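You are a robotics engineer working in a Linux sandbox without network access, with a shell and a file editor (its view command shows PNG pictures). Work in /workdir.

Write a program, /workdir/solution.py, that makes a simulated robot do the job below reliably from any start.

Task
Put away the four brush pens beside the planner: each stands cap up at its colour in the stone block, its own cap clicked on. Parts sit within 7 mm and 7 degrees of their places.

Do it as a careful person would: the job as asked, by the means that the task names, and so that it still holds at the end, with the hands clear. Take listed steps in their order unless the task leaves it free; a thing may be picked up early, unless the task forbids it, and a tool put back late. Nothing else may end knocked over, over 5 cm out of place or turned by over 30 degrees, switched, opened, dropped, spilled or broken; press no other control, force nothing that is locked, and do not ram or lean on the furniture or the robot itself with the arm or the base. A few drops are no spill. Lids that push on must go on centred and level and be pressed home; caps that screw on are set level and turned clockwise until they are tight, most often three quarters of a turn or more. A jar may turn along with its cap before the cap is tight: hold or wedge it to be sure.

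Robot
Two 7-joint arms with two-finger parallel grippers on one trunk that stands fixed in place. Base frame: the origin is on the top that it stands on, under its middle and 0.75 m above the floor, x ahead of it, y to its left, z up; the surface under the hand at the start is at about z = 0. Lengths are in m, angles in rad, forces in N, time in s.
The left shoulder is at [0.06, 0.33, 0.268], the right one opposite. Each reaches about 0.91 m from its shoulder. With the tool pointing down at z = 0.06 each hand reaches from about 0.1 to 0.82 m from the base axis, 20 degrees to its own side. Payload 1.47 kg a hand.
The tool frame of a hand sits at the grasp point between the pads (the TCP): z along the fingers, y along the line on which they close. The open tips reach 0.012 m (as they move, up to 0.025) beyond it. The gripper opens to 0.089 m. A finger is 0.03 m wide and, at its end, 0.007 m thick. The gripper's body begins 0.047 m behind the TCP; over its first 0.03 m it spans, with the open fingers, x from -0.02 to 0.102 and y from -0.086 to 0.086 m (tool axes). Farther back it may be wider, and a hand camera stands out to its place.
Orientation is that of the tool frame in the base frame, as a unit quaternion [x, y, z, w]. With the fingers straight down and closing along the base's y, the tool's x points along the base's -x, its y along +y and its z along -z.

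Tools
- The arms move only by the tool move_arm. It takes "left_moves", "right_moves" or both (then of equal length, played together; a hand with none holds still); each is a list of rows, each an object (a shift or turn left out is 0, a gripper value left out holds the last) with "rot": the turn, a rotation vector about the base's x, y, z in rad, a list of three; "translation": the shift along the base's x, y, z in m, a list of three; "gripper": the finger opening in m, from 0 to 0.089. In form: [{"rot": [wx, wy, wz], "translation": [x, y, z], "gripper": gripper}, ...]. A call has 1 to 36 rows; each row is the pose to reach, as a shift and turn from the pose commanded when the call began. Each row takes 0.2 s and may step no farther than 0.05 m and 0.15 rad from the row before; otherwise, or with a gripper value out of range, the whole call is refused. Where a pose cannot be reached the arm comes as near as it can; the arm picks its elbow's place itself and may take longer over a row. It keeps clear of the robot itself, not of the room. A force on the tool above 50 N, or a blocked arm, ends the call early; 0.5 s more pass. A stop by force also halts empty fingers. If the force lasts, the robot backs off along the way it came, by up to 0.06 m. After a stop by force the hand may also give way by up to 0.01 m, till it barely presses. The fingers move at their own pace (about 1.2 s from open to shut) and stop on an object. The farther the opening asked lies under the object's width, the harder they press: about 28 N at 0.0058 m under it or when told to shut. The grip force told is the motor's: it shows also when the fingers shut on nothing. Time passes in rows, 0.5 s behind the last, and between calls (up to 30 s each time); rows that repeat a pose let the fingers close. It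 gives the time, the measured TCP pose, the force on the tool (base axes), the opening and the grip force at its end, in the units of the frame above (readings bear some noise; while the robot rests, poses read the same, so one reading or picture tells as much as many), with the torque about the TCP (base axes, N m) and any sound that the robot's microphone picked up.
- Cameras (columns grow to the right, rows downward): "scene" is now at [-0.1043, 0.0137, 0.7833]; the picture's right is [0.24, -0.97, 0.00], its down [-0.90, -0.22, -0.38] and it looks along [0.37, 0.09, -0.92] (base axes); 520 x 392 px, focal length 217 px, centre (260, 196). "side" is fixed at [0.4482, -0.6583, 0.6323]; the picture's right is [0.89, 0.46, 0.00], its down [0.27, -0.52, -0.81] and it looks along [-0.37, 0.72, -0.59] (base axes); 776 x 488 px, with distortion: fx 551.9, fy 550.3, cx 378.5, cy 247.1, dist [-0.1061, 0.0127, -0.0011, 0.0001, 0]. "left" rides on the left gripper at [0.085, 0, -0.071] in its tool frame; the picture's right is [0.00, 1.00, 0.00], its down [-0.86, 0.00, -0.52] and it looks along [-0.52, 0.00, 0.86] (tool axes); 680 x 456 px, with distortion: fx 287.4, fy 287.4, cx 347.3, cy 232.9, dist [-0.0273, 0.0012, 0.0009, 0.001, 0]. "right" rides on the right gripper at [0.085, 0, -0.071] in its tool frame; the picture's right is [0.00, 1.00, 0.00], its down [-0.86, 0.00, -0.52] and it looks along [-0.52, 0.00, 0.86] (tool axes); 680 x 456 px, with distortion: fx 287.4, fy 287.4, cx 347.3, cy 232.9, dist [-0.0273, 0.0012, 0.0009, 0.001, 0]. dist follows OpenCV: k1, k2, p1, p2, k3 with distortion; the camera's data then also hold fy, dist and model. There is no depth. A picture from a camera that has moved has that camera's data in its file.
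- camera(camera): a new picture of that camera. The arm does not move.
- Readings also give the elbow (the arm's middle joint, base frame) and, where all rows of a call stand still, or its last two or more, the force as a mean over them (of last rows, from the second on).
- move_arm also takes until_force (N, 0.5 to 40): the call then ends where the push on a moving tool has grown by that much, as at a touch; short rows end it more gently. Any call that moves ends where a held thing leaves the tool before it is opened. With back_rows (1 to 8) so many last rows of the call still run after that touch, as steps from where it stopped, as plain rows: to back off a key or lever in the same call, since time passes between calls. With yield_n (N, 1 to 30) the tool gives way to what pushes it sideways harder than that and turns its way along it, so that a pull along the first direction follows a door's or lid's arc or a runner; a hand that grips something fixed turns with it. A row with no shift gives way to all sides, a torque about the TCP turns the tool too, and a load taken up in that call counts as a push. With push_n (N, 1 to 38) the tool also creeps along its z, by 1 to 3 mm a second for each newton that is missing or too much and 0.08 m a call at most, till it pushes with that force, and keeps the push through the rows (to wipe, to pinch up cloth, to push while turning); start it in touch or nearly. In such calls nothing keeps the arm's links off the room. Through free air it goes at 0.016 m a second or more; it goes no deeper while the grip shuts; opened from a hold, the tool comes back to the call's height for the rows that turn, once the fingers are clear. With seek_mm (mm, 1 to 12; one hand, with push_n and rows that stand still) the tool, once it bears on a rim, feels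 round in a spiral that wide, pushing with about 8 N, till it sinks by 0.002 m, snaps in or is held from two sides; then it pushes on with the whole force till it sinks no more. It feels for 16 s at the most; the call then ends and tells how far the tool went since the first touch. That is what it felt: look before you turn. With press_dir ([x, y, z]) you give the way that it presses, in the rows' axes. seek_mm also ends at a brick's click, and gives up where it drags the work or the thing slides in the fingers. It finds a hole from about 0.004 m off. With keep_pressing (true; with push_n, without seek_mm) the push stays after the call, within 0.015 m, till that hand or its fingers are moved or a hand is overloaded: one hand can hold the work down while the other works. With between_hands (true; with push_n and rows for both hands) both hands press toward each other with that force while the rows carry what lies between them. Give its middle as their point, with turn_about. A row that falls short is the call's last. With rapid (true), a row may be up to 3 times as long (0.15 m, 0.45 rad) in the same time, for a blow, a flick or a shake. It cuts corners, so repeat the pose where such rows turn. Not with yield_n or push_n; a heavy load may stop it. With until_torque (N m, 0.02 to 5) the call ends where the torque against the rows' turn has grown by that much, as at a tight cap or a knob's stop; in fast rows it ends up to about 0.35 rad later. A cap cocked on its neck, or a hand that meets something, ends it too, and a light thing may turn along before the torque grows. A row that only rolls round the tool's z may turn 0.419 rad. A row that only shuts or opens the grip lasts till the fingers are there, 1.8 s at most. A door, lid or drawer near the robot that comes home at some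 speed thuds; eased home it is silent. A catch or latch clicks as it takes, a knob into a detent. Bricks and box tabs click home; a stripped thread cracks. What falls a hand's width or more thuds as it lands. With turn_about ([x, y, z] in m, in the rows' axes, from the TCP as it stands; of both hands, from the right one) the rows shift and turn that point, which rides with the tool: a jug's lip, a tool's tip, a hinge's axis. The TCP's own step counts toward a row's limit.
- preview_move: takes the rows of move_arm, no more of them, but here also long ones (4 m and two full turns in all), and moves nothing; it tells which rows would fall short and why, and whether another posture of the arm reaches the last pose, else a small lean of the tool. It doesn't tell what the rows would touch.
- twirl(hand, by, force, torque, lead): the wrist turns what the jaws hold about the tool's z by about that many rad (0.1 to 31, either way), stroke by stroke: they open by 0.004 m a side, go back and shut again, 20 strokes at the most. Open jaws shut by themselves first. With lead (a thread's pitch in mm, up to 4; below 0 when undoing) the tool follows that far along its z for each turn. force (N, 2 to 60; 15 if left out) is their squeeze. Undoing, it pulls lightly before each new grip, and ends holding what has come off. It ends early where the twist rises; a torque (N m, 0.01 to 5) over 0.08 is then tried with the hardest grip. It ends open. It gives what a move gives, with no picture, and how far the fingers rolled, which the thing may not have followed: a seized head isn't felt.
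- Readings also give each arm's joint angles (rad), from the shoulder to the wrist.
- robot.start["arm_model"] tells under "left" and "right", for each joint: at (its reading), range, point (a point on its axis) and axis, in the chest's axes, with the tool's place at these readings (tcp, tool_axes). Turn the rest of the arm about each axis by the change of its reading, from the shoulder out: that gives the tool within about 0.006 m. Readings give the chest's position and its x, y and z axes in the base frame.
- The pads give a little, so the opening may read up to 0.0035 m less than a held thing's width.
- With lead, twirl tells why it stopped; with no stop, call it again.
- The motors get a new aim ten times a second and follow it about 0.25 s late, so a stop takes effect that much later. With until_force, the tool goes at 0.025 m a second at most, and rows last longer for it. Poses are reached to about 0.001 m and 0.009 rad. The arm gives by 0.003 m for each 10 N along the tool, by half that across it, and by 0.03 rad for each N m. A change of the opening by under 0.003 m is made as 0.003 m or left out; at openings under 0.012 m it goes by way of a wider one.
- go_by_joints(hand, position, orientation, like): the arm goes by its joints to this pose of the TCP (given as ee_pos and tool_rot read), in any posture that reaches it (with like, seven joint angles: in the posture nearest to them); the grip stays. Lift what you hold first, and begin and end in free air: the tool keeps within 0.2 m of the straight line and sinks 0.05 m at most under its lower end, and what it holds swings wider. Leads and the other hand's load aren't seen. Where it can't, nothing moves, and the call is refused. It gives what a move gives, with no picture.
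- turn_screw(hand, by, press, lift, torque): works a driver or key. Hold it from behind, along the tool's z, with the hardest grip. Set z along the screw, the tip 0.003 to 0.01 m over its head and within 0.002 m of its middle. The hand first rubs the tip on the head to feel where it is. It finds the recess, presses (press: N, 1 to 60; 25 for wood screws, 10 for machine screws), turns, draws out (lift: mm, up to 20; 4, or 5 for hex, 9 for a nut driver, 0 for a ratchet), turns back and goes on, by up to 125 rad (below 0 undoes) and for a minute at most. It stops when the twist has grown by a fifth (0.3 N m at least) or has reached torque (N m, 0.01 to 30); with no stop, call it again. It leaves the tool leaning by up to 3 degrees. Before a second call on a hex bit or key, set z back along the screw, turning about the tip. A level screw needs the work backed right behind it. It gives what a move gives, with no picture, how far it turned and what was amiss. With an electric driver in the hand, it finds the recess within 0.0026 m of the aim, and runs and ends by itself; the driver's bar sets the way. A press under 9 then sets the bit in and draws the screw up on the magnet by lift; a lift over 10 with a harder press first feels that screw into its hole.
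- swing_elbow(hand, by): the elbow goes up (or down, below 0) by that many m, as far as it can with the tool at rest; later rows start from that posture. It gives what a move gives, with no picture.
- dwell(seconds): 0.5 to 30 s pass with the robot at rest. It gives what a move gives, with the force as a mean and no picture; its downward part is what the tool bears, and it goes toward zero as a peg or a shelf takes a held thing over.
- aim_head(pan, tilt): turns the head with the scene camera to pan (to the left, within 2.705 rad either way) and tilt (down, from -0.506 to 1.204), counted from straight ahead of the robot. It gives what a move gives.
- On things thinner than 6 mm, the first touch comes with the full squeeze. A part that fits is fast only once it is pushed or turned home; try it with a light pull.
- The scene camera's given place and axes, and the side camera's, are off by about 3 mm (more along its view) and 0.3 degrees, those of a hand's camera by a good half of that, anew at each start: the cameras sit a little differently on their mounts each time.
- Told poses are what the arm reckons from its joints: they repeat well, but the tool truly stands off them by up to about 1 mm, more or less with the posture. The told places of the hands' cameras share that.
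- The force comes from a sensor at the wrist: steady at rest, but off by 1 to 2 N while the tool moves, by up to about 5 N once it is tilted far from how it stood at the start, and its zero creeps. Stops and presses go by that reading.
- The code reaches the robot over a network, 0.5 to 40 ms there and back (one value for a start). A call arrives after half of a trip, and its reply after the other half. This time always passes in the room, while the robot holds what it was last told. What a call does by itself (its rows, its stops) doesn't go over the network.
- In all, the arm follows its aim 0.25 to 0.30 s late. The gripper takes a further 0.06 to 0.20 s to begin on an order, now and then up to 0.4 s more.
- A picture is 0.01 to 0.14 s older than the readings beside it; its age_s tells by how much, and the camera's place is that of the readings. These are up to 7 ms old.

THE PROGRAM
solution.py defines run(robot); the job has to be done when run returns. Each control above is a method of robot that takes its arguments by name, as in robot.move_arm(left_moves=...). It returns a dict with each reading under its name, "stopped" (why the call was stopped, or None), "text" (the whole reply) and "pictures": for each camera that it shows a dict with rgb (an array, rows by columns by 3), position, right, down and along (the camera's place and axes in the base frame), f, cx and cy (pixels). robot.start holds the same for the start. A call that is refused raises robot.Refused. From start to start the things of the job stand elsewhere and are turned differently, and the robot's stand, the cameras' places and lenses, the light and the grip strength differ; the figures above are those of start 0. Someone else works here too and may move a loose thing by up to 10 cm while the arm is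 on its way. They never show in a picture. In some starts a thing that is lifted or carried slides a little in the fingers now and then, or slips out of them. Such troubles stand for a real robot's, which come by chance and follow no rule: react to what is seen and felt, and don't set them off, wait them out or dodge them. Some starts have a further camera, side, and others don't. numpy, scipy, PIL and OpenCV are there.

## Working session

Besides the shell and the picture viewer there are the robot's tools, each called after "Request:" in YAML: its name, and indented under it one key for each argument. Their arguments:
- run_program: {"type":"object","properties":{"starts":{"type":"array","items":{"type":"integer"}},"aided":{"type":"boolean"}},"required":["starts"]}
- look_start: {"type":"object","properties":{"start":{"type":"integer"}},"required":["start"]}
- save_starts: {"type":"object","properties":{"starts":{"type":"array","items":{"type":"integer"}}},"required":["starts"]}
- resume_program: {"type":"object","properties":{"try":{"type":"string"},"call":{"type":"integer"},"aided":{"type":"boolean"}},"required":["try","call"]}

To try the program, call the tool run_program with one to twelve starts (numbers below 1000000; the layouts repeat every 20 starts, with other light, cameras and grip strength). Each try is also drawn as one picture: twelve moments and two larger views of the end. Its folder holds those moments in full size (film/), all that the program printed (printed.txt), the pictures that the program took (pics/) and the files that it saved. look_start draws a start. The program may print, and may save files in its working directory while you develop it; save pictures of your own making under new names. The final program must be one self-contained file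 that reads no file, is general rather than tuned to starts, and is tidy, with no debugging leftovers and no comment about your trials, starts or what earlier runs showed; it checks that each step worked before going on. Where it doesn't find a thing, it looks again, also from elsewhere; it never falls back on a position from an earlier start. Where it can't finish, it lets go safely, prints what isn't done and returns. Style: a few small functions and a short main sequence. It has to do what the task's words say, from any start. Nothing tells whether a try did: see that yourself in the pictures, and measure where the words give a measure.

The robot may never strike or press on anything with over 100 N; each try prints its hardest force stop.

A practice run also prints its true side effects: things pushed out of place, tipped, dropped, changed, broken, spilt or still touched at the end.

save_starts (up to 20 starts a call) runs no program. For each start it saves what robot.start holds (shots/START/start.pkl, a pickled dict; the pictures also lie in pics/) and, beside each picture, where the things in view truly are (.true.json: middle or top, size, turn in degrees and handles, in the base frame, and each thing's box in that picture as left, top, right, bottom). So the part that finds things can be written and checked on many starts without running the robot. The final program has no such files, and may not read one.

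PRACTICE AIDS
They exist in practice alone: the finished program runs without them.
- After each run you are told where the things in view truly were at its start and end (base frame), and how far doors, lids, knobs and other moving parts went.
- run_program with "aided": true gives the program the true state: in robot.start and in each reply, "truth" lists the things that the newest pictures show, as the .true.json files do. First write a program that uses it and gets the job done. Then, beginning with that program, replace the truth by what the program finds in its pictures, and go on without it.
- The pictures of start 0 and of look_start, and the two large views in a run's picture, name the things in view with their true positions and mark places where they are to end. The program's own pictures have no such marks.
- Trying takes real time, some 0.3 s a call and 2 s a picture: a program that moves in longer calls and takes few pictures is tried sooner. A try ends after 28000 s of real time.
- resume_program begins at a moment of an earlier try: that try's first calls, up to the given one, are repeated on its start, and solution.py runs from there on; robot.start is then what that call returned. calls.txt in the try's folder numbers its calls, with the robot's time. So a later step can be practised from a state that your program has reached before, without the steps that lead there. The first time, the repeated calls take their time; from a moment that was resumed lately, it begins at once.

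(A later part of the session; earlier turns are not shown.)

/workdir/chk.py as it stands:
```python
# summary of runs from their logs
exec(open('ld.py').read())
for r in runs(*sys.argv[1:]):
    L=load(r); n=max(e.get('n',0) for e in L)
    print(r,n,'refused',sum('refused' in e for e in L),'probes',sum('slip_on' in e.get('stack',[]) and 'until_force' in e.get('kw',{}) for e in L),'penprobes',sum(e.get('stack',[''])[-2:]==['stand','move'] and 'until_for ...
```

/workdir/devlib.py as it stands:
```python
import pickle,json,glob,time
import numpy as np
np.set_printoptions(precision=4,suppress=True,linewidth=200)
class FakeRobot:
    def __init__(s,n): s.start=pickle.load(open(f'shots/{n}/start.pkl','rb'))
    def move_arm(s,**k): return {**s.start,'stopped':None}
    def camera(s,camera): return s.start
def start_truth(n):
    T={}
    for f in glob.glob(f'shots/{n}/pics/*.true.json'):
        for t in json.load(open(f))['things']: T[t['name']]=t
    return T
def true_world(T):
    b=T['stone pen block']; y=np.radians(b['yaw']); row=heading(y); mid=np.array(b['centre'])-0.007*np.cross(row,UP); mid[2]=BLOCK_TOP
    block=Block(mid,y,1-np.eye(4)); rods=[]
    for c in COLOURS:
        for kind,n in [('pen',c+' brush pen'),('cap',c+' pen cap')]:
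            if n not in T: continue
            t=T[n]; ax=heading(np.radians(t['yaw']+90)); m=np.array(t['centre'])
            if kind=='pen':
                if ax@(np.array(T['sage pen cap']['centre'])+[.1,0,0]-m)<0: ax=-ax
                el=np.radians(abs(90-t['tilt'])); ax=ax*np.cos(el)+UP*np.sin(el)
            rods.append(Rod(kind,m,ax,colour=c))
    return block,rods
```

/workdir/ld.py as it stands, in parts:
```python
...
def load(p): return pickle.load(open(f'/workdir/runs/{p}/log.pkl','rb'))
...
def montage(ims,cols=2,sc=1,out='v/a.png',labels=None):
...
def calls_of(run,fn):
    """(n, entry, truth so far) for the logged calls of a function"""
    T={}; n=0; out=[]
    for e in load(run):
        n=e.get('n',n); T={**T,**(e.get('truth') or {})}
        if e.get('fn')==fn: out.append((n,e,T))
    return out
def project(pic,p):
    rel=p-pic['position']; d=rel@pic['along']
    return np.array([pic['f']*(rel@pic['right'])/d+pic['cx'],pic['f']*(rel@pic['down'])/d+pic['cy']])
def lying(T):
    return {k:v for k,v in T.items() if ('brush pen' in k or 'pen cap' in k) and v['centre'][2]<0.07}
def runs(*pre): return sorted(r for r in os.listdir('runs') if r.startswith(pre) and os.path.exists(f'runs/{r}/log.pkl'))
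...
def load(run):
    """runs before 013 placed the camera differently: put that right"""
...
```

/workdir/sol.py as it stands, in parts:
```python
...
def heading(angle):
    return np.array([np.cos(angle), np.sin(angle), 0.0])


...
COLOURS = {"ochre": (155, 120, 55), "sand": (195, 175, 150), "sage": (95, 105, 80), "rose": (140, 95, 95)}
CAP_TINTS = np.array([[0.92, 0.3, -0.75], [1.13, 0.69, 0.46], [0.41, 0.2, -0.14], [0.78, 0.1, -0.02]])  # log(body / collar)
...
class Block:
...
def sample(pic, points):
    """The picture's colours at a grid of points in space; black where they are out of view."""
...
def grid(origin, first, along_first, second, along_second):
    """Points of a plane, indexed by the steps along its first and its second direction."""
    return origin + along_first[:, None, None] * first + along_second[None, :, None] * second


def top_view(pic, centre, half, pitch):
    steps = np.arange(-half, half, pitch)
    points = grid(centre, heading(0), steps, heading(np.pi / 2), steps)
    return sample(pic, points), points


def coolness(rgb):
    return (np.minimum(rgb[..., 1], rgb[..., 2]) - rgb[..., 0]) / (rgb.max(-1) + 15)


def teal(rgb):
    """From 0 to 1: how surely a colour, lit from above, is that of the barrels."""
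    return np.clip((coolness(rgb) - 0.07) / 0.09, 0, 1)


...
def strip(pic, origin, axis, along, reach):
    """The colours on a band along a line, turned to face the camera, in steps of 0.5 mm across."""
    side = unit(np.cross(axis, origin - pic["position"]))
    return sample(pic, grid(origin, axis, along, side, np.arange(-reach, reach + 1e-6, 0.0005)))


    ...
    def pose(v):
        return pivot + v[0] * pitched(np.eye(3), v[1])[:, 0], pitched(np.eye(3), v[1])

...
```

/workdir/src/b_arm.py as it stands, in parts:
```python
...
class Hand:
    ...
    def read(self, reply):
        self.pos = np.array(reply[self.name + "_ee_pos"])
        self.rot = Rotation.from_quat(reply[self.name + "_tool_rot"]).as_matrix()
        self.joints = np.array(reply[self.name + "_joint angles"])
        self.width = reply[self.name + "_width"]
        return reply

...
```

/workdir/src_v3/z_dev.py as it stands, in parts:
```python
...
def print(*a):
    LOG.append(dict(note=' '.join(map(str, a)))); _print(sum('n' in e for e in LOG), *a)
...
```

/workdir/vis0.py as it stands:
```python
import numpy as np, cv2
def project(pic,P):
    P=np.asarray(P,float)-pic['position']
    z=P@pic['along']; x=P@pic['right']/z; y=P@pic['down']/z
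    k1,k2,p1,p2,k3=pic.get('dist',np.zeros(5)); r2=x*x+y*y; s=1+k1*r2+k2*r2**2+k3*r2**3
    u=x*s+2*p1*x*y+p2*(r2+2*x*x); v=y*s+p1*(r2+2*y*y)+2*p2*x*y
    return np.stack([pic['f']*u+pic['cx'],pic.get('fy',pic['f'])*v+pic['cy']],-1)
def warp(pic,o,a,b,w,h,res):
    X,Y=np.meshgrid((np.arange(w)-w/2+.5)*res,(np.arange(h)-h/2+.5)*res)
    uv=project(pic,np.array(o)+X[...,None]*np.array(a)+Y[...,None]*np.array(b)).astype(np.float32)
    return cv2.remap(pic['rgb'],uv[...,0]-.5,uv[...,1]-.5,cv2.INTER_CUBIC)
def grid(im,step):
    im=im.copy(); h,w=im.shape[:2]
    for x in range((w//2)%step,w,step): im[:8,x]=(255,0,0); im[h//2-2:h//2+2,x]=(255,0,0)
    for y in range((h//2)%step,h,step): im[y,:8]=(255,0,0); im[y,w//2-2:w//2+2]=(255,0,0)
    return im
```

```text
truly, at the start (base frame, m): stone pen block middle [0.186, -0.125, 0.028], turned 120.0 degrees; ochre brush pen middle [0.295, 0.265, 0.005], turned -88.0 degrees; sand brush pen middle [0.324, 0.31, 0.005], turned -114.0 degrees; sage brush pen middle [0.428, -0.078, 0.017], turned 2.0 degrees; rose brush pen middle [0.367, -0.167, 0.005], turned 154.0 degrees; ochre pen cap middle [0.226, 0.129, 0.006], turned -85.0 degrees; sand pen cap middle [0.251, -0.285, 0.006], turned -90.0 degrees; sage pen cap middle [0.363, 0.091, 0.017], turned 139.0 degrees; rose pen cap middle [0.206, 0.22, 0.006], turned -90.0 degrees; left calendar page middle [0.433, 0.145, 0.012], its own corners [[0.324, 0.199, 0.014], [0.34, 0.062, 0.009], [0.544, 0.09, 0.009], [0.524, 0.226, 0.014]], 100% lying open; blush highlighter cap middle [0.669, -0.213, 0.122], turned 0.0 degrees; planner cover middle [0.432, 0.148, 0.007], turned to 177.9 degrees (shut 0.0, open 180.0); right calendar page middle [0.452, 0.007, 0.013], its own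 corners [[0.34, 0.062, 0.009], [0.361, -0.074, 0.014], [0.561, -0.047, 0.014], [0.544, 0.09, 0.009]], 100% lying open; review page middle [0.452, 0.007, 0.012], its own corners [[0.34, 0.062, 0.009], [0.361, -0.074, 0.014], [0.561, -0.047, 0.014], [0.544, 0.09, 0.009]], 100% lying open; eraser middle [0.23, -0.37, 0.006], turned -70.0 degrees; sepia fineliner cap middle [0.669, -0.187, 0.122], turned 0.0 degrees
truly, at the end (base frame, m): stone pen block middle [0.186, -0.125, 0.028], turned 120.0 degrees; ochre brush pen middle [0.215, -0.188, 0.102], turned 30.0 degrees; sand brush pen middle [0.191, -0.149, 0.102], turned 110.0 degrees; sage brush pen middle [0.169, -0.108, 0.102], turned 149.0 degrees; rose brush pen middle [0.146, -0.068, 0.102], turned -70.0 degrees; ochre pen cap middle [0.214, -0.188, 0.177], turned -102.0 degrees; sand pen cap middle [0.191, -0.149, 0.177], turned -60.0 degrees; sage pen cap middle [0.169, -0.108, 0.177], turned -59.0 degrees; rose pen cap middle [0.146, -0.068, 0.177], turned -70.0 degrees; shopping card middle [0.34, 0.78, 0.0], its own corners [[0.308, 0.835, 0.0], [0.299, 0.731, 0.0], [0.372, 0.724, 0.0], [0.382, 0.829, 0.0]], 100% lying open; print key middle [0.316, -0.582, 0.039], slid to -0.0 (shut 0.0, open 0.002); swatch card middle [0.26, 0.6, 0.0], its own corners [[0.216, 0.647, 0.0], [0.231, 0.543, 0.0], [0.304, 0.553, 0.0], [0.289, 0.657, 0.0]], 100% lying open; label printer's power key middle [0.316, -0.534, 0.039], slid to -0.0 (shut 0.0, open 0.002); ink pad lid middle [0.399, 0.6, 0.014], turned to -0.0 degrees (shut 0.0, open 175.0); label printer middle [0.36, -0.56, 0.018], turned -90.0 degrees; cassette flap middle [0.39, -0.56, 0.035], turned to -0.0 degrees (shut 0.0, open 110.0)
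truly, parts that move: planner cover turns from 0 (shut) to 180 (open) degrees: 177.9 at the start, 177.9 to 178 on the way, 177.9 at the end; cassette flap turns from 0 (shut) to 110 (open) degrees: -0 at the start, -0 to -0 on the way, -0 at the end; label printer's power key slides from 0 (shut) to 2 (open) mm: -0 at the start, -0 to -0 on the way, -0 at the end; print key slides from 0 (shut) to 2 (open) mm: -0 at the start, -0 to -0 on the way, -0 at the end; binder clip lever turns from 0 (shut) to 68 (open) degrees: 31.4 at the start, 31.4 to 31.4 on the way, 31.4 at the end; binder clip lever turns from 0 (shut) to 67 (open) degrees: 32.2 at the start, 32.2 to 32.4 on the way, 32.3 at the end; planner spine turns from -2 (shut) to 93 (open) degrees: 89 at the start, 89 to 89 on the way, 89 at the end; ink pad lid turns from 0 (shut) to 175 (open) degrees: -0 at the start, -0 to -0 on the way, -0 at the end
87 Trying again: the cap is not where it was.

start 62: the program ran to its end; ended at 1491 s after 746 calls; force stops 0; side effects: none; picture: runs/019_start62/film.png
truly, at the start (base frame, m): stone pen block middle [0.184, -0.097, 0.028], turned 109.0 degrees; ochre brush pen middle [0.292, 0.277, 0.005], turned -90.0 degrees; sand brush pen middle [0.324, 0.31, 0.005], turned -114.0 degrees; sage brush pen middle [0.461, -0.072, 0.017], turned 19.0 degrees; rose brush pen middle [0.367, -0.167, 0.005], turned 154.0 degrees; ochre pen cap middle [0.219, 0.143, 0.006], turned -86.0 degrees; sand pen cap middle [0.251, -0.285, 0.006], turned -90.0 degrees; sage pen cap middle [0.348, 0.071, 0.017], turned 156.0 degrees; rose pen cap middle [0.206, 0.22, 0.006], turned -90.0 degrees; left calendar page middle [0.398, 0.143, 0.012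], its own corners [[0.278, 0.162, 0.014], [0.335, 0.036, 0.009], [0.521, 0.123, 0.009], [0.461, 0.247, 0.014]], 100% lying open; planner cover middle [0.397, 0.145, 0.007], turned to 177.9 degrees (shut 0.0, open 180.0); binder clip lever middle [0.366, 0.205, 0.015], turned to 32.8 degrees (shut 0.0, open 67.0); blush highlighter cap middle [0.669, -0.213, 0.122], turned 0.0 degrees; right calendar page middle [0.457, 0.016, 0.013], its own corners [[0.335, 0.036, 0.009], [0.395, -0.088, 0.014], [0.578, -0.002, 0.014], [0.521, 0.123, 0.009]], 100% lying open; sepia fineliner cap middle [0.669, -0.187, 0.122], turned 0.0 degrees; black fineliner cap middle [0.669, -0.161, 0.122], turned 0.0 degrees
truly, at the end (base frame, m): stone pen block middle [0.184, -0.097, 0.028], turned 109.0 degrees; ochre brush pen middle [0.199, -0.164, 0.102], turned 121.0 degrees; sand brush pen middle [0.185, -0.122, 0.102], turned 110.0 degrees; sage brush pen middle [0.17, -0.078, 0.102], turned 119.0 degrees; rose brush pen middle [0.155, -0.034, 0.102], turned -89.0 degrees; ochre pen cap middle [0.199, -0.164, 0.177], turned -140.0 degrees; sand pen cap middle [0.251, -0.285, 0.006], turned -90.0 degrees; sage pen cap middle [0.17, -0.078, 0.177], turned -45.0 degrees; rose pen cap middle [0.155, -0.034, 0.177], turned -20.0 degrees; print key middle [0.316, -0.582, 0.039], slid to -0.0 (shut 0.0, open 0.002); shopping card middle [0.34, 0.78, 0.0], its own corners [[0.308, 0.835, 0.0], [0.299, 0.731, 0.0], [0.372, 0.724, 0.0], [0.382, 0.829, 0.0]], 100% lying open; swatch card middle [0.26, 0.6, 0.0], its own corners [[0.216, 0.647, 0.0], [0.231, 0.543, 0.0], [0.304, 0.553, 0.0], [0.289, 0.657, 0.0]], 100% lying open; label printer's power key middle [0.316, -0.534, 0.039], slid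 to -0.0 (shut 0.0, open 0.002); label printer middle [0.36, -0.56, 0.018], turned -90.0 degrees; ink pad lid middle [0.399, 0.6, 0.014], turned to -0.0 degrees (shut 0.0, open 175.0); cassette flap middle [0.39, -0.56, 0.035], turned to -0.0 degrees (shut 0.0, open 110.0)
truly, parts that move: planner cover turns from 0 (shut) to 180 (open) degrees: 177.9 at the start, 177.9 to 177.9 on the way, 177.9 at the end; binder clip lever turns from 0 (shut) to 67 (open) degrees: 32.8 at the start, 32.2 to 33.7 on the way, 32.2 at the end; cassette flap turns from 0 (shut) to 110 (open) degrees: -0 at the start, -0 to -0 on the way, -0 at the end; label printer's power key slides from 0 (shut) to 2 (open) mm: -0 at the start, -0 to -0 on the way, -0 at the end; print key slides from 0 (shut) to 2 (open) mm: -0 at the start, -0 to -0 on the way, -0 at the end; binder clip lever turns from 0 (shut) to 68 (open) degrees: 31.4 at the start, 31.4 to 31.4 on the way, 31.4 at the end; planner spine turns from -2 (shut) to 93 (open) degrees: 89 at the start, 89 to 89 on the way, 89 at the end; ink pad lid turns from 0 (shut) to 175 (open) degrees: -0 at the start, -0 to -0 on the way, -0 at the end
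320 Trying again: the sand cap is not to be seen.
372 Trying again: the cap is not where it was.
447 Trying again: the sand cap is not to be seen.
521 Trying again: the sand cap is not to be seen.
593 Trying again: the sand cap is not to be seen.
665 Trying again: the sand cap is not to be seen.
741 Trying again: the sand cap is not to be seen.
745 Not done: cap of sand.

start 63: the program ran to its end; ended at 482 s after 283 calls; force stops 0; side effects: none; picture: runs/019_start63/film.png
truly, at the start (base frame, m): stone pen block middle [0.195, -0.137, 0.028], turned 116.0 degrees; ochre brush pen middle [0.287, 0.224, 0.005], turned -93.0 degrees; sand brush pen middle [0.266, 0.301, 0.005], turned -108.0 degrees; sage brush pen middle [0.448, -0.121, 0.017], turned 9.0 degrees; rose brush pen middle [0.349, -0.228, 0.005], turned 149.0 degrees; ochre pen cap middle [0.206, 0.095, 0.006], turned -90.0 degrees; sand pen cap middle [0.257, -0.299, 0.006], turned -84.0 degrees; sage pen cap middle [0.362, 0.039, 0.017], turned 146.0 degrees; rose pen cap middle [0.222, 0.171, 0.006], turned -95.0 degrees; blush highlighter cap middle [0.669, -0.263, 0.122], turned 0.0 degrees; bookmark ribbon middle [0.309, 0.005, 0.002], its own corners [[0.342, 0.008, 0.006], [0.34, 0.016, 0.006], [0.276, 0.002, 0.0], [0.278, -0.006, 0.0]], 100% lying open; eraser middle [0.23, -0.42, 0.006], turned -70.0 degrees; sepia fineliner cap middle [0.669, -0.237, 0.122], turned 0.0 degrees; black fineliner cap middle [0.669, -0.211, 0.122], turned 0.0 degrees; left calendar page middle [0.424, 0.101, 0.012], its own corners [[0.309, 0.141, 0.014], [0.343, 0.007, 0.009], [0.542, 0.061, 0.009], [0.504, 0.193, 0.014]], 100% lying open; planner cover middle [0.424, 0.104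, 0.007], turned to 177.9 degrees (shut 0.0, open 180.0)
truly, at the end (base frame, m): stone pen block middle [0.195, -0.137, 0.028], turned 116.0 degrees; ochre brush pen middle [0.219, -0.202, 0.102], turned 31.0 degrees; sand brush pen middle [0.199, -0.161, 0.102], turned 117.0 degrees; sage brush pen middle [0.178, -0.12, 0.102], turned 148.0 degrees; rose brush pen middle [0.159, -0.078, 0.102], turned -70.0 degrees; ochre pen cap middle [0.219, -0.202, 0.177], turned -109.0 degrees; sand pen cap middle [0.199, -0.161, 0.177], turned -39.0 degrees; sage pen cap middle [0.178, -0.12, 0.177], turned -59.0 degrees; rose pen cap middle [0.159, -0.078, 0.177], turned -70.0 degrees; print key middle [0.316, -0.632, 0.039], slid to -0.0 (shut 0.0, open 0.002); shopping card middle [0.34, 0.73, 0.0], its own corners [[0.308, 0.785, 0.0], [0.299, 0.681, 0.0], [0.372, 0.674, 0.0], [0.382, 0.779, 0.0]], 100% lying open; label printer's power key middle [0.316, -0.584, 0.039], slid to -0.0 (shut 0.0, open 0.002); label printer middle [0.36, -0.61, 0.018], turned -90.0 degrees; cassette flap middle [0.39, -0.61, 0.035], turned to -0.0 degrees (shut 0.0, open 110.0); misspelt label middle [0.245, -0.59, 0.0], turned -66.0 degrees; punch plunger middle [0.492, 0.75, 0.043], slid to -0.0 (shut 0.0, open 0.007)
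truly, parts that move: planner cover turns from 0 (shut) to 180 (open) degrees: 177.9 at the start, 177.9 to 177.9 on the way, 177.9 at the end; label printer's power key slides from 0 (shut) to 2 (open) mm: -0 at the start, -0 to -0 on the way, -0 at the end; cassette flap turns from 0 (shut) to 110 (open) degrees: -0 at the start, -0 to -0 on the way, -0 at the end; print key slides from 0 (shut) to 2 (open) mm: -0 at the start, -0 to -0 on the way, -0 at the end; binder clip lever turns from 0 (shut) to 68 (open) degrees: 31.4 at the start, 31.4 to 31.4 on the way, 31.4 at the end; binder clip lever turns from 0 (shut) to 67 (open) degrees: 32.5 at the start, 32.1 to 34.2 on the way, 32.2 at the end; punch plunger slides from 0 (shut) to 7 (open) mm: -0 at the start, -0 to -0 on the way, -0 at the end; ink pad lid turns from 0 (shut) to 175 (open) degrees: -0 at the start, -0 to -0 on the way, -0 at the end
```

```bash
cd /workdir; python3 chk.py 019 | cut -c1-250; python3 - <<'E'
exec(open('ld.py').read())
for r in ['019_start54','019_start62','019_start61','019_start43']:
    print(r)
    L=load(r)
    for n,e,T in calls_of(r,'find_rods'):
        pic=e['args'][0]
        if n>(160 if '54' in r else 100): break
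        p=np.array(T['sand pen cap']['centre']) if 'sand pen cap' in T else None
        if p is None: continue
        if e['args'][2]<0.3 and np.linalg.norm(e['args'][1]-p)>0.05: continue
        uv=project(pic,p)
        got=[x for x in e['result'] if np.linalg.norm(x['middle']-p)<0.03]
        print(' ',n,e['args'][2],uv.round(0),pic['position'].round(2),[(x['kind'],(1e3*(x['middle']-p)).round(1),x['axis'].round(2)) for x in got])
E
```

```text
019_start43 332 refused 0 probes 4 penprobes 4 ['the pen is not where it was.']
019_start53 271 refused 0 probes 6 penprobes 4 []
019_start54 483 refused 0 probes 5 penprobes 4 ['the cap is not where it was.', 'the cap is not where it was.', 'no hand can take the cap at [ 0.25 -0.24  0.01].', 'the sand cap is not to be seen.', 'the sand cap is not to be seen.', 'the sand cap is
019_start55 276 refused 0 probes 4 penprobes 7 []
019_start56 324 refused 0 probes 5 penprobes 8 ['the cap does not click.']
019_start57 274 refused 0 probes 5 penprobes 6 []
019_start58 273 refused 0 probes 4 penprobes 7 []
019_start59 272 refused 0 probes 6 penprobes 4 []
019_start60 276 refused 0 probes 6 penprobes 6 []
019_start61 297 refused 0 probes 6 penprobes 8 ['the cap is not where it was.']
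019_start62 745 refused 1 probes 3 penprobes 7 ['the sand cap is not to be seen.', 'the cap is not where it was.', 'the sand cap is not to be seen.', 'the sand cap is not to be seen.', 'the sand cap is not to be seen.', 'the sand cap is not to be see
019_start63 283 refused 0 probes 7 penprobes 6 []
019_start54
  8 0.6 [168. 186.] [0.3  0.03 0.44] [('cap', array([-2.3, -0.7, -0.5]), array([1.  , 0.05, 0.  ]))]
  13 0.16 [289. 169.] [ 0.35 -0.29  0.16] [('cap', array([-1.2,  0.3, -0.5]), array([ 1.  , -0.01,  0.  ]))]
  13 0.16 [418. 170.] [ 0.34 -0.21  0.17] []
  63 0.6 [311. 106.] [ 0.42 -0.18  0.44] [('cap', array([ 0.3,  0.5, -0.5]), array([ 1., -0.,  0.]))]
  69 0.16 [288. 173.] [ 0.35 -0.29  0.16] [('cap', array([-1.1,  0.6, -0.5]), array([ 1.  , -0.01,  0.  ]))]
  69 0.16 [412. 172.] [ 0.35 -0.21  0.17] []
  74 0.6 [ 65. 105.] [0.42 0.18 0.44] [('cap', array([11.8, 13.7, -0.5]), array([ 0.17, -0.98,  0.  ]))]
  77 0.6 [391. 187.] [ 0.3  -0.3   0.44] [('cap', array([ 1.1,  0.2, -0.5]), array([1.  , 0.01, 0.  ]))]
  83 0.16 [368. 174.] [ 0.35 -0.24  0.17] [('cap', array([ 1.5,  0.4, -0.5]), array([ 1.  , -0.01,  0.  ]))]
  83 0.16 [260. 175.] [ 0.35 -0.31  0.16] [('cap', array([-1.7,  0.8, -0.5]), array([ 1.  , -0.02,  0.  ]))]
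  125 0.16 [365. 173.] [ 0.35 -0.25  0.17] []
  125 0.16 [256. 172.] [ 0.35 -0.32  0.16] [('cap', array([-0.9,  0.5,  0.1]), array([ 1.  , -0.02,  0.  ]))]
  130 0.6 [168. 186.] [0.3  0.03 0.44] [('cap', array([-1.5, -0.7, -0.5]), array([1.  , 0.05, 0.  ]))]
  135 0.16 [274. 171.] [ 0.35 -0.3   0.16] [('cap', array([-1. ,  0.5, -0.5]), array([ 1.  , -0.01,  0.  ]))]
  135 0.16 [398. 170.] [ 0.34 -0.22  0.17] []
  141 0.6 [312. 107.] [ 0.42 -0.18  0.44] [('cap', array([ 0.3, -0.1, -0.5]), array([1.  , 0.01, 0.  ]))]
  147 0.16 [315. 174.] [ 0.35 -0.28  0.16] [('cap', array([-0.6, -0. , -0.5]), array([1., 0., 0.]))]
  147 0.16 [440. 174.] [ 0.35 -0.2   0.17] [('cap', array([-1. ,  0.2, -0.5]), array([ 1.  , -0.02,  0.  ]))]
  153 0.16 [286. 172.] [ 0.35 -0.3   0.16] [('cap', array([-0.8,  0.7, -0.5]), array([ 1.  , -0.02,  0.  ]))]
  153 0.16 [409. 172.] [ 0.35 -0.22  0.17] []
  158 0.6 [168. 186.] [0.3  0.03 0.44] [('cap', array([-2.2, -0.6, -0.5]), array([1.  , 0.03, 0.  ]))]
019_start62
  8 0.6 [137. 188.] [0.3  0.03 0.44] [('cap', array([ 0.1,  1.4, -0.5]), array([ 1.  , -0.03,  0.  ]))]
  13 0.16 [370. 200.] [ 0.33 -0.27  0.18] [('cap', array([ 1.2,  0.8, -0.5]), array([1., 0., 0.]))]
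  13 0.16 [268. 199.] [ 0.33 -0.34  0.18] []
  49 0.6 [277. 107.] [ 0.42 -0.18  0.44] [('cap', array([-1.5, -1.2, -0.5]), array([ 1.  , -0.01,  0.  ]))]
  55 0.16 [358. 198.] [ 0.33 -0.28  0.18] [('cap', array([ 0.3,  0.9, -0.5]), array([ 1.  , -0.01,  0.  ]))]
  55 0.16 [253. 199.] [ 0.33 -0.35  0.18] []
  81 0.6 [ 31. 107.] [0.42 0.18 0.44] [('cap', array([-0.5, -0.2, -0.5]), array([ 1.  , -0.03,  0.  ]))]
  86 0.16 [339. 198.] [ 0.33 -0.29  0.18] [('cap', array([-0.1,  0.9, -0.5]), array([ 1.  , -0.01,  0.  ]))]
  86 0.16 [234. 199.] [ 0.33 -0.36  0.18] []
  93 0.6 [358. 188.] [ 0.3  -0.3   0.44] [('cap', array([ 0. , -1.3, -0.5]), array([ 1.  , -0.01,  0.  ]))]
  100 0.16 [351. 198.] [ 0.33 -0.28  0.18] [('cap', array([-0.1,  0.3, -0.5]), array([1., 0., 0.]))]
  100 0.16 [245. 200.] [ 0.33 -0.35  0.18] []
019_start61
  8 0.6 [138. 187.] [0.3  0.03 0.44] [('cap', array([ 1.4, -0. , -0.5]), array([ 1.  , -0.03,  0.  ]))]
  13 0.16 [336. 201.] [ 0.33 -0.29  0.18] [('cap', array([-1.3, -0.1, -0.5]), array([1., 0., 0.]))]
  13 0.16 [443. 202.] [ 0.33 -0.22  0.18] [('cap', array([-0.6, -0.5, -0.5]), array([1.  , 0.01, 0.  ]))]
  87 0.16 [332. 199.] [ 0.33 -0.29  0.18] [('cap', array([-0.2,  0.7,  0.4]), array([ 1.  , -0.01,  0.  ]))]
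  87 0.16 [227. 198.] [ 0.33 -0.36  0.18] []
  92 0.6 [137. 187.] [0.3  0.03 0.44] [('cap', array([ 2. ,  0.3, -0.5]), array([ 1.  , -0.01,  0.  ]))]
  97 0.16 [302. 203.] [ 0.33 -0.32  0.18] [('cap', array([-1.2,  0.5, -0.5]), array([1., 0., 0.]))]
  97 0.16 [422. 201.] [ 0.33 -0.24  0.18] [('cap', array([-0.6, -0.1, -0.5]), array([ 1.  , -0.01,  0.  ]))]
019_start43
  8 0.6 [127. 191.] [0.3  0.03 0.44] [('cap', array([-0.3, -1.3, -0.5]), array([1.  , 0.09, 0.  ]))]
  13 0.16 [367. 202.] [ 0.34 -0.28  0.18] [('cap', array([ 0.3,  1.5, -0.5]), array([0.99, 0.1 , 0.  ]))]
  13 0.16 [262. 201.] [ 0.34 -0.35  0.18] [('cap', array([-0.7,  1.5, -0.5]), array([0.99, 0.12, 0.  ]))]
  53 0.6 [267. 109.] [ 0.42 -0.18  0.44] [('cap', array([ 0.1,  2.5, -0.5]), array([1.  , 0.06, 0.  ]))]
  72 0.6 [130. 194.] [0.3  0.03 0.44] [('cap', array([ 1.2, -1.4, -0.5]), array([0.99, 0.11, 0.  ]))]
  97 0.6 [267. 110.] [ 0.42 -0.18  0.44] [('cap', array([-0. ,  1.6, -0.5]), array([1.  , 0.09, 0.  ]))]
  100 0.6 [ 22. 110.] [0.42 0.18 0.44] [('cap', array([ 0.6, -2.6, -0.5]), array([0.99, 0.1 , 0.  ]))]
```

```bash
cd /workdir && cat > dbg_cap.py <<'E'
exec(open('ld.py').read())
def cap_dbg(pic, collar):
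    core = slice(15, 34)
    def view(angle, near, far):
        return strip(pic, collar, -heading(angle), np.arange(near, far, 0.001), 0.012)
    def stands_out(angle,v=False):
        logs = np.log(view(angle, 0.014, 0.052) + 8)
        profile = logs[:20].mean(0)
        around = [profile[:6].mean(0), profile[-6:].mean(0), logs[-4:, core].mean((0, 1))]
        contrast = np.minimum([np.linalg.norm(profile[core] - other, axis=1).mean() for other in around], 0.6)
        if v: return contrast.round(2), (2*np.linalg.norm(logs[:20, core].std(0), axis=1).mean()).round(2)
        return contrast.min() + 0.2 * contrast.mean() - 2 * np.linalg.norm(logs[:20, core].std(0), axis=1).mean()
    def sharpness(angle):
        logs = np.log(view(angle, -0.004, 0.034) + 8)
        return sum(np.square(np.diff(part.mean(0), axis=0)).sum() for part in (logs[:9], logs[16:]))
    rough = max(np.radians(np.arange(0, 360, 5)), key=stands_out)
    angle = max(rough + np.radians(np.arange(-10, 10.1, 0.5)), key=sharpness)
    body, band = view(angle, 0.015, 0.034)[:, core], view(angle, -0.004, 0.004)[:, core]
    matt = np.argsort(body[..., 2].mean(0))[:7]
    tint = np.log(body[:, matt].mean((0, 1)) + 8) - np.log(band[:, matt].mean((0, 1)) + 8)
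    costs = np.linalg.norm(tint - CAP_TINTS, axis=1)
    return dict(rough=np.degrees(rough).round(),so=round(stands_out(rough),2),parts=stands_out(rough,1),tint=tint.round(2),cost=costs.min().round(2),tb=teal(body).mean().round(2),tc=teal(band).mean().round(2))
if __name__=='__main__':
    ims=[];lab=[]
    for r,ns in [('019_start54',(13,153)),('019_start62',(13,100)),('019_start61',(87,))]:
        for n,e,T in calls_of(r,'find_rods'):
            if n in ns:
                pic=e['args'][0]; t=T['sand pen cap']; p=np.array(t['centre']); ax=heading(np.radians(t['yaw']+90)); col=p+0.01525*ax
                print(r[-2:],n,len(e['result']),cap_dbg(pic,col))
                ims.append(top_view(pic,p,0.05,0.0005)[0]); lab.append(f'{r[-2:]} {n} {len(e["result"])}')
    montage(ims,5,1,labels=lab)
E
python3 dbg_cap.py
```

```text
54 13 1 {'rough': np.float64(0.0), 'so': np.float32(0.37), 'parts': (array([0.46, 0.38, 0.35], dtype=float32), np.float32(0.06)), 'tint': array([1.1 , 0.68, 0.46], dtype=float32), 'cost': np.float64(0.03), 'tb': np.float32(0.0), 'tc': np.float32(0.91)}
54 13 0 {'rough': np.float64(0.0), 'so': np.float32(0.4), 'parts': (array([0.5 , 0.51, 0.4 ], dtype=float32), np.float32(0.09)), 'tint': array([0.83, 0.42, 0.2 ], dtype=float32), 'cost': np.float64(0.4), 'tb': np.float32(0.0), 'tc': np.float32(0.92)}
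54 153 1 {'rough': np.float64(0.0), 'so': np.float32(0.34), 'parts': (array([0.44, 0.35, 0.33], dtype=float32), np.float32(0.06)), 'tint': array([1.15, 0.68, 0.46], dtype=float32), 'cost': np.float64(0.02), 'tb': np.float32(0.0), 'tc': np.float32(0.96)}
54 153 0 {'rough': np.float64(0.0), 'so': np.float32(0.4), 'parts': (array([0.49, 0.5 , 0.39], dtype=float32), np.float32(0.08)), 'tint': array([0.82, 0.48, 0.27], dtype=float32), 'cost': np.float64(0.42), 'tb': np.float32(0.0), 'tc': np.float32(0.75)}
62 13 1 {'rough': np.float64(0.0), 'so': np.float32(0.52), 'parts': (array([0.48, 0.6 , 0.53], dtype=float32), np.float32(0.08)), 'tint': array([0.98, 0.56, 0.33], dtype=float32), 'cost': np.float64(0.24), 'tb': np.float32(0.0), 'tc': np.float32(0.62)}
62 13 0 {'rough': np.float64(0.0), 'so': np.float32(0.59), 'parts': (array([0.53, 0.6 , 0.58], dtype=float32), np.float32(0.06)), 'tint': array([1.04, 0.62, 0.38], dtype=float32), 'cost': np.float64(0.14), 'tb': np.float32(0.0), 'tc': np.float32(0.49)}
62 100 1 {'rough': np.float64(0.0), 'so': np.float32(0.51), 'parts': (array([0.47, 0.6 , 0.55], dtype=float32), np.float32(0.06)), 'tint': array([0.94, 0.53, 0.31], dtype=float32), 'cost': np.float64(0.29), 'tb': np.float32(0.0), 'tc': np.float32(0.53)}
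62 100 0 {'rough': np.float64(0.0), 'so': np.float32(0.56), 'parts': (array([0.52, 0.6 , 0.56], dtype=float32), np.float32(0.07)), 'tint': array([1.1 , 0.67, 0.45], dtype=float32), 'cost': np.float64(0.04), 'tb': np.float32(0.0), 'tc': np.float32(0.46)}
61 87 1 {'rough': np.float64(0.0), 'so': np.float32(0.55), 'parts': (array([0.5 , 0.6 , 0.58], dtype=float32), np.float32(0.06)), 'tint': array([0.97, 0.56, 0.34], dtype=float32), 'cost': np.float64(0.24), 'tb': np.float32(0.0), 'tc': np.float32(0.89)}
61 87 0 {'rough': np.float64(0.0), 'so': np.float32(0.55), 'parts': (array([0.51, 0.6 , 0.57], dtype=float32), np.float32(0.07)), 'tint': array([1.05, 0.62, 0.38], dtype=float32), 'cost': np.float64(0.13), 'tb': np.float32(0.0), 'tc': np.float32(0.79)}
```

View /workdir/v/a.png

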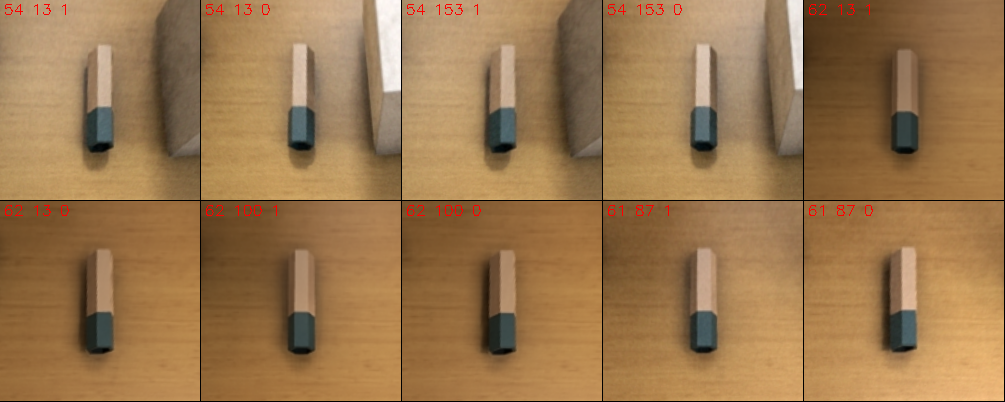

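```bash
cd /workdir && ls runs | wc -l && du -sh runs && nproc && free -g | head -2 && cat ev_cap.py | head -30 && cat > mk_rods.py <<'E'
# cache every find_rods call with the truth of the lying rods
exec(open('ld.py').read())
os.makedirs('cache',exist_ok=True)
for r in runs(*sys.argv[1:]):
    if os.path.exists(f'cache/{r}.pkl'): continue
    L=load(r); T={}; n=0; out=[]; first={}; hand=None; last={}
    for e in L:
        n=e.get('n',n); T={**T,**(e.get('truth') or {})}
        if e.get('call')=='camera':
            hand=e['hand']; pic=e['reply']['pictures'][hand]; seen=set(e.get('truth') or {})
            if hand not in first: first[hand]=dict(pic=pic,pose=last.get(hand))
        elif 'reply' in e and e['call']!='start':
            h=e['hand']; q=e['reply']
            if h+'_ee_pos' in q: last[h]=dict(pos=np.array(q[h+'_ee_pos']),rot=Rotation.from_quat(q[h+'_tool_rot']).as_matrix(),width=q[h+'_width'])
        if e.get('fn')=='find_rods':
            out.append(dict(n=n,hand=hand,args=e['args'],T=T,seen=seen,pose=last.get(hand)))
    pickle.dump(dict(first=first,calls=out),open(f'cache/{r}.pkl','wb'))
E
time python3 mk_rods.py 013 014 015 016 017 018 019; ls cache | wc -l; du -sh cache
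```

```text
77
6.7G	runs
2
               total        used        free      shared  buff/cache   available
Mem:               3           0           2           0           0           3
exec(open('ld.py').read())
np.set_printoptions(precision=1, suppress=True, linewidth=200, sign=' ',floatmode='fixed')
rows=[]
for r in runs(*sys.argv[2:]):
    L=load(r); pend=[]; T={}
    for i,e in enumerate(L):
        T.update(e.get('truth') or {})
        if e.get('fn') in('upright_line','standing_pen'): pend.append(e); pend=pend[-2:]
        if e.get('fn')=='stereo_line' and len(pend)==2 and L[i-1] is pend[-1]:
            pics=[p['args'][0] for p in pend]; neck=pend[0]['args'][1]
            used=e['result'][0]; pts=[standing_pen(p,neck) for p in pics]
            new=stereo_line(pics,[(p,UP) for p in pts],neck)[0]
            k=0;snap=False;n=None;stops=[];prev=None;ok=None;capz=None
            for f in L[i+1:]:
                if 'call' in f and 'reply' in f:
                    n=n or f['n']; h=f['hand']; rp=f['reply']
                    if 'cap' not in f['stack'] or 'lean' in f['stack'] or f['call']=='camera': break
                    pos=np.array(rp[h+'_ee_pos']); rot=Rotation.from_quat(rp[h+'_tool_rot']).as_matrix()
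                    if 'slip_on' in f['stack'] and f['kw'].get('until_force'):
                        k+=1; w=rp[h+'_width']
                        if rp['stopped']: stops.append(round(pos[2]*1e3))
                        else:
                            ok=pos+GRIP_DEPTH*rot[:,2]; fw=unit(rot[:,2]*[1,1,0]); R=np.array([fw,np.cross(UP,fw)])
                            if f.get('truth'):
                                c=min((np.array(v['centre']) for kk,v in f['truth'].items() if 'cap' in kk),key=lambda c:np.linalg.norm(c-pos),default=None)
                                capz=None if c is None else (c-pos)@rot*1e3
                    snap|='snap' in rp['text']; prev=pos
            if ok is None: print(r,n,'never',stops); continue
            rows.append([*(R@(new-neck)*1e3),*(R@(ok-neck)*1e3),k,snap,w*1e3,h=='left'])
            if k>1 or not snap or sys.argv[1]=='all': print(r[4:],n,h[0],'used',R@(used-neck)*1e3,'new',R@(new-neck)*1e3,'went on at',R@(ok-neck)*1e3,'w',round(w*1e3,1),stops,'' if snap else 'NO SNAP',capz)
56
2.3G	cache
real	0m10.276s
user	0m3.358s
sys	0m4.907s
```

```bash
cd /workdir && df -h /workdir | tail -1 && cat > wb.py <<'E'
exec(open('ld.py').read())
def axis_of(k,t):
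    ax=heading(np.radians(t['yaw']+90)); return ax
def inview(pic,p,m=25):
    uv=project(pic,p); return (p-pic['position'])@pic['along']>0 and m<uv[0]<680-m and m<uv[1]<456-m
def rg(c): c=np.asarray(c,float)+3; return np.array([np.log(c[...,0]/c[...,1]),np.log(c[...,2]/c[...,1])])
def finger(pic,pose):
    pts=[]
    for s in(1,-1):
        g=grid(np.array([0,s*pose['width']/2,0]),np.array([1.,0,0]),np.linspace(-.009,.009,8),np.array([0,0,1.]),np.linspace(-.015,.006,8))
        pts.append(pose['pos']+g@pose['rot'].T)
    return np.median(sample(pic,np.concatenate(pts)),axis=(0,1))
if __name__=='__main__':
  rows=[]
  for f in sorted(glob.glob('cache/*.pkl')):
    C=pickle.load(open(f,'rb'))
    for h in('left','right'):
        cs=[c for c in C['calls'] if c['hand']==h]
        if not cs or C['first'][h]['pose'] is None: continue
        P=C['first'][h]['pic']; fg=finger(P,C['first'][h]['pose'])
        rgb=P['rgb'].reshape(-1,3).astype(float); warm=rgb[(rgb[:,0]>1.5*rgb[:,2])&(rgb[:,0]>80)]; desk=np.median(warm,0)
        b=rgb.min(1); white=rgb[(b>np.percentile(b[rgb.max(1)<250],97))&(rgb.max(1)<250)].mean(0)
        cools=[]
        for c in cs:
            pic=c['args'][0]
            for k,t in lying(c['T']).items():
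                if k not in c['seen'] or 'cap' not in k: continue
                p=np.array(t['centre'])+0.01525*axis_of(k,t)
                if not inview(pic,p) or np.linalg.norm(p-pic['position'])>0.3 or np.linalg.norm(p-c['args'][1])>0.06: continue
                s=strip(pic,p,axis_of(k,t),np.arange(-.004,.004,.001),0.003); cools.append(coolness(s).mean())
        if cools: rows.append((f[6:-4],h[0],np.min(cools),np.median(cools),*rg(fg),*rg(desk),*rg(white),fg[1],desk[1]))
  rows.sort(key=lambda r:r[3]); A=np.array([r[2:] for r in rows])
  for r in rows[:8]+rows[-5:]: print(*r[:2],np.round(r[2:],2))
  print(len(A),np.corrcoef(A.T)[1].round(2))
  for cols in ([2,3],[4,5],[6,7],[2,3,4,5,6,7],[4,5,9]):
    X=np.column_stack([np.ones(len(A)),A[:,cols]]); w=np.linalg.lstsq(X,A[:,1],rcond=None)[0]; print(cols,w.round(2),A[:,1].std().round(3),(A[:,1]-X@w).std().round(3))
E
python3 wb.py
```

```text
/dev/vda        252G   12G   71G  14% /
019_start62 l [  0.1    0.12   0.22  -0.23   0.31  -0.56   0.07  -0.02  32.64 125.  ]
018_start50 r [  0.14   0.15   0.21  -0.25   0.31  -0.58   0.07  -0.02  37.53 134.  ]
017_start25 l [  0.15   0.16   0.16  -0.23   0.26  -0.54   0.04  -0.01  25.3  103.  ]
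019_start54 l [  0.12   0.17   0.1   -0.14   0.22  -0.49   0.01   0.03  43.29 146.  ]
018_start48 l [  0.13   0.17   0.19  -0.19   0.28  -0.54   0.06  -0.01  41.   153.  ]
018_start43 r [  0.16   0.17   0.19  -0.21   0.3   -0.58   0.09  -0.08  43.11 144.  ]
019_start43 r [  0.15   0.17   0.19  -0.21   0.3   -0.58   0.09  -0.08  43.08 144.  ]
018_start50 l [  0.15   0.17   0.15  -0.19   0.25  -0.54   0.03   0.    38.23 139.  ]
016_start24 l [  0.2    0.26   0.03  -0.08   0.16  -0.47  -0.04   0.03  41.37 149.  ]
018_start52 r [  0.26   0.26   0.02  -0.06   0.14  -0.46  -0.07   0.06  40.5  140.  ]
013_start6 r [  0.23   0.26   0.08  -0.14   0.19  -0.5   -0.03   0.02  38.07 131.  ]
018_start47 l [  0.19   0.26   0.09  -0.14   0.2   -0.49  -0.01   0.02  33.82 123.  ]
019_start56 r [  0.26   0.27   0.05  -0.11   0.19  -0.49  -0.01  -0.01  43.83 146.  ]
112 [ 0.51  1.   -0.75  0.5  -0.76  0.52 -0.67  0.22  0.19  0.16]
[2, 3] [ 0.26 -0.55 -0.07] 0.026 0.017
[4, 5] [ 0.36 -0.57  0.04] 0.026 0.017
[6, 7] [ 0.22 -0.84 -0.33] 0.026 0.018
[2, 3, 4, 5, 6, 7] [ 0.35  0.02  0.08  0.04  0.24 -0.8  -0.51] 0.026 0.016
[4, 5, 9] [ 0.39 -0.6   0.05 -0.  ] 0.026 0.017
```

```bash
cd /workdir && cat > capstat.py <<'E'
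exec(open('wb.py').read().split("if __name__")[0])
from multiprocessing import Pool
REF=np.array([1.12,1,0.86])
def gains(C):
    out={}
    for h,f in C['first'].items():
        fg=finger(f['pic'],f['pose']); out[h]=(REF*fg[1]/fg).astype(np.float32)
    return out
def one(f):
    C=pickle.load(open(f,'rb')); G=gains(C); out=[]
    for c in C['calls']:
        pic=c['args'][0]; 
        for k,t in lying(c['T']).items():
            if k not in c['seen'] or 'cap' not in k or abs(t['tilt']-90)>8: continue
            ax=axis_of(k,t); p=np.array(t['centre'])+0.01525*ax
            if not inview(pic,p,40) or (c['args'][2]<.3 and np.linalg.norm(p-c['args'][1])>0.06): continue
            near=[x for x in [p]]
            out.append(dict(run=f[6:-4],n=c['n'],hand=c['hand'],colour=k.split()[0],close=c['args'][2]<.3,g=G[c['hand']],
                 s=strip(pic,p,-ax,np.arange(-0.012,0.052,0.001),0.012)))
    return out
if __name__=='__main__':
    with Pool(2) as p: D=sum(p.map(one,sorted(glob.glob('cache/*.pkl'))),[])
    pickle.dump(D,open('capstrips.pkl','wb')); print(len(D),sum(d['close'] for d in D))
E
python3 capstat.py; cat > cs2.py <<'E'
exec(open('ld.py').read())
D=pickle.load(open('capstrips.pkl','rb')); names=list(COLOURS)
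def parts(d,wb=True):
    s=d['s']*(d['g'] if wb else 1); return s[27:46,15:34], s[8:16,15:34]
def cols(body,band): return np.log(body.mean(0)+8)-np.log(band.mean(0)+8)
def matt(body,band):
    m=np.argsort(body[...,2].mean(0))[:7]; return np.log(body[:,m].mean((0,1))+8)-np.log(band[:,m].mean((0,1))+8)
def mean(body,band): return np.log(body.mean((0,1))+8)-np.log(band.mean((0,1))+8)
def med(body,band): return np.median(cols(body,band),0)
def mattband(body,band):
    m=np.argsort(band[...,0].mean(0))[:7]; return np.log(body[:,m].mean((0,1))+8)-np.log(band[:,m].mean((0,1))+8)
def high(body,band):
    c=cols(body,band); return c[np.argsort(-c[:,0])[:9]].mean(0)
for close in(True,False):
  S=[d for d in D if d['close']==close and teal(parts(d)[1]).mean()>0.2 and teal(parts(d)[0]).mean()<0.1]; y=np.array([names.index(d['colour']) for d in S])
  print('close',close,len(S),'of',sum(d['close']==close for d in D))
  for wb in(0,1): print(' band coolness',np.percentile([coolness(parts(d,wb)[1]).mean() for d in S],[0,1,5,50,95,100]).round(3))
  for fn in(matt,mean,med,mattband,high):
    X=np.array([fn(*parts(d)) for d in S]); M=np.array([np.median(X[y==k],0) for k in range(4)])
    for w in(0,0.5,0.75):
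        off=X[:,None]-M; c=np.linalg.norm(off-w*off.mean(-1,keepdims=True),axis=-1); own=c[np.arange(len(y)),y]
        print(' ',fn.__name__,w,'wrong',(c.argmin(1)!=y).sum(),'own',np.percentile(own,[50,95,99,100]).round(2),M.round(2).tolist() if w==0 and close else '')
E
python3 cs2.py
```

```text
1746 1114
close True 1112 of 1114
 band coolness [0.067 0.089 0.112 0.206 0.256 0.289]
 band coolness [0.116 0.151 0.171 0.206 0.249 0.278]
  matt 0 wrong 1 own [0.1  0.25 0.34 0.42] [[0.8100000023841858, 0.23999999463558197, -0.7900000214576721], [1.0199999809265137, 0.6000000238418579, 0.3799999952316284], [0.4399999976158142, 0.23999999463558197, -0.05999999865889549], [0.699999988079071, 0.05999999865889549, -0.07000000029802322]]
  matt 0.5 wrong 0 own [0.07 0.23 0.31 0.38] 
  matt 0.75 wrong 0 own [0.06 0.23 0.3  0.37] 
  mean 0 wrong 12 own [0.09 0.32 0.38 0.4 ] [[0.800000011920929, 0.25, -0.47999998927116394], [0.9900000095367432, 0.5899999737739563, 0.36000001430511475], [0.4699999988079071, 0.2800000011920929, 0.029999999329447746], [0.7099999785423279, 0.05000000074505806, -0.07000000029802322]]
  mean 0.5 wrong 6 own [0.06 0.29 0.33 0.38] 
  mean 0.75 wrong 9 own [0.06 0.27 0.31 0.38] 
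  med 0 wrong 31 own [0.09 0.4  0.43 0.51] [[0.7900000214576721, 0.25, -0.38999998569488525], [0.9800000190734863, 0.5899999737739563, 0.3700000047683716], [0.47999998927116394, 0.28999999165534973, 0.05999999865889549], [0.7099999785423279, 0.05000000074505806, -0.07000000029802322]]
  med 0.5 wrong 23 own [0.07 0.35 0.39 0.44] 
  med 0.75 wrong 34 own [0.06 0.33 0.38 0.43] 
  mattband 0 wrong 1 own [0.09 0.26 0.35 0.45] [[0.8399999737739563, 0.23999999463558197, -0.7599999904632568], [1.0399999618530273, 0.6100000143051147, 0.3799999952316284], [0.4399999976158142, 0.23999999463558197, -0.05000000074505806], [0.7400000095367432, 0.05999999865889549, -0.07000000029802322]]
  mattband 0.5 wrong 0 own [0.07 0.23 0.32 0.4 ] 
  mattband 0.75 wrong 0 own [0.06 0.23 0.31 0.38] 
  high 0 wrong 29 own [0.1  0.32 0.38 0.52] [[0.8399999737739563, 0.25999999046325684, -0.6800000071525574], [1.0299999713897705, 0.6100000143051147, 0.3799999952316284], [0.49000000953674316, 0.30000001192092896, 0.05999999865889549], [0.75, 0.05999999865889549, -0.05999999865889549]]
  high 0.5 wrong 23 own [0.07 0.3  0.36 0.46] 
  high 0.75 wrong 21 own [0.06 0.29 0.35 0.44] 
close False 582 of 632
 band coolness [0.021 0.044 0.077 0.174 0.243 0.283]
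 band coolness [0.061 0.092 0.12  0.18  0.24  0.268]
  matt 0 wrong 21 own [0.09 0.4  1.1  2.12] 
  matt 0.5 wrong 19 own [0.07 0.25 0.65 1.07] 
  matt 0.75 wrong 21 own [0.06 0.23 0.5  0.65] 
  mean 0 wrong 16 own [0.08 0.24 0.87 1.99] 
  mean 0.5 wrong 14 own [0.06 0.17 0.48 1.01] 
  mean 0.75 wrong 12 own [0.05 0.16 0.39 0.52] 
  med 0 wrong 15 own [0.07 0.3  0.97 2.08] 
  med 0.5 wrong 15 own [0.05 0.19 0.55 1.05] 
  med 0.75 wrong 14 own [0.04 0.17 0.4  0.54] 
  mattband 0 wrong 13 own [0.08 0.29 1.01 1.72] 
  mattband 0.5 wrong 13 own [0.06 0.21 0.59 0.87] 
  mattband 0.75 wrong 13 own [0.05 0.2  0.45 0.59] 
  high 0 wrong 13 own [0.08 0.25 0.99 1.81] 
  high 0.5 wrong 13 own [0.05 0.19 0.6  0.91] 
  high 0.75 wrong 13 own [0.05 0.18 0.48 0.59] 
```

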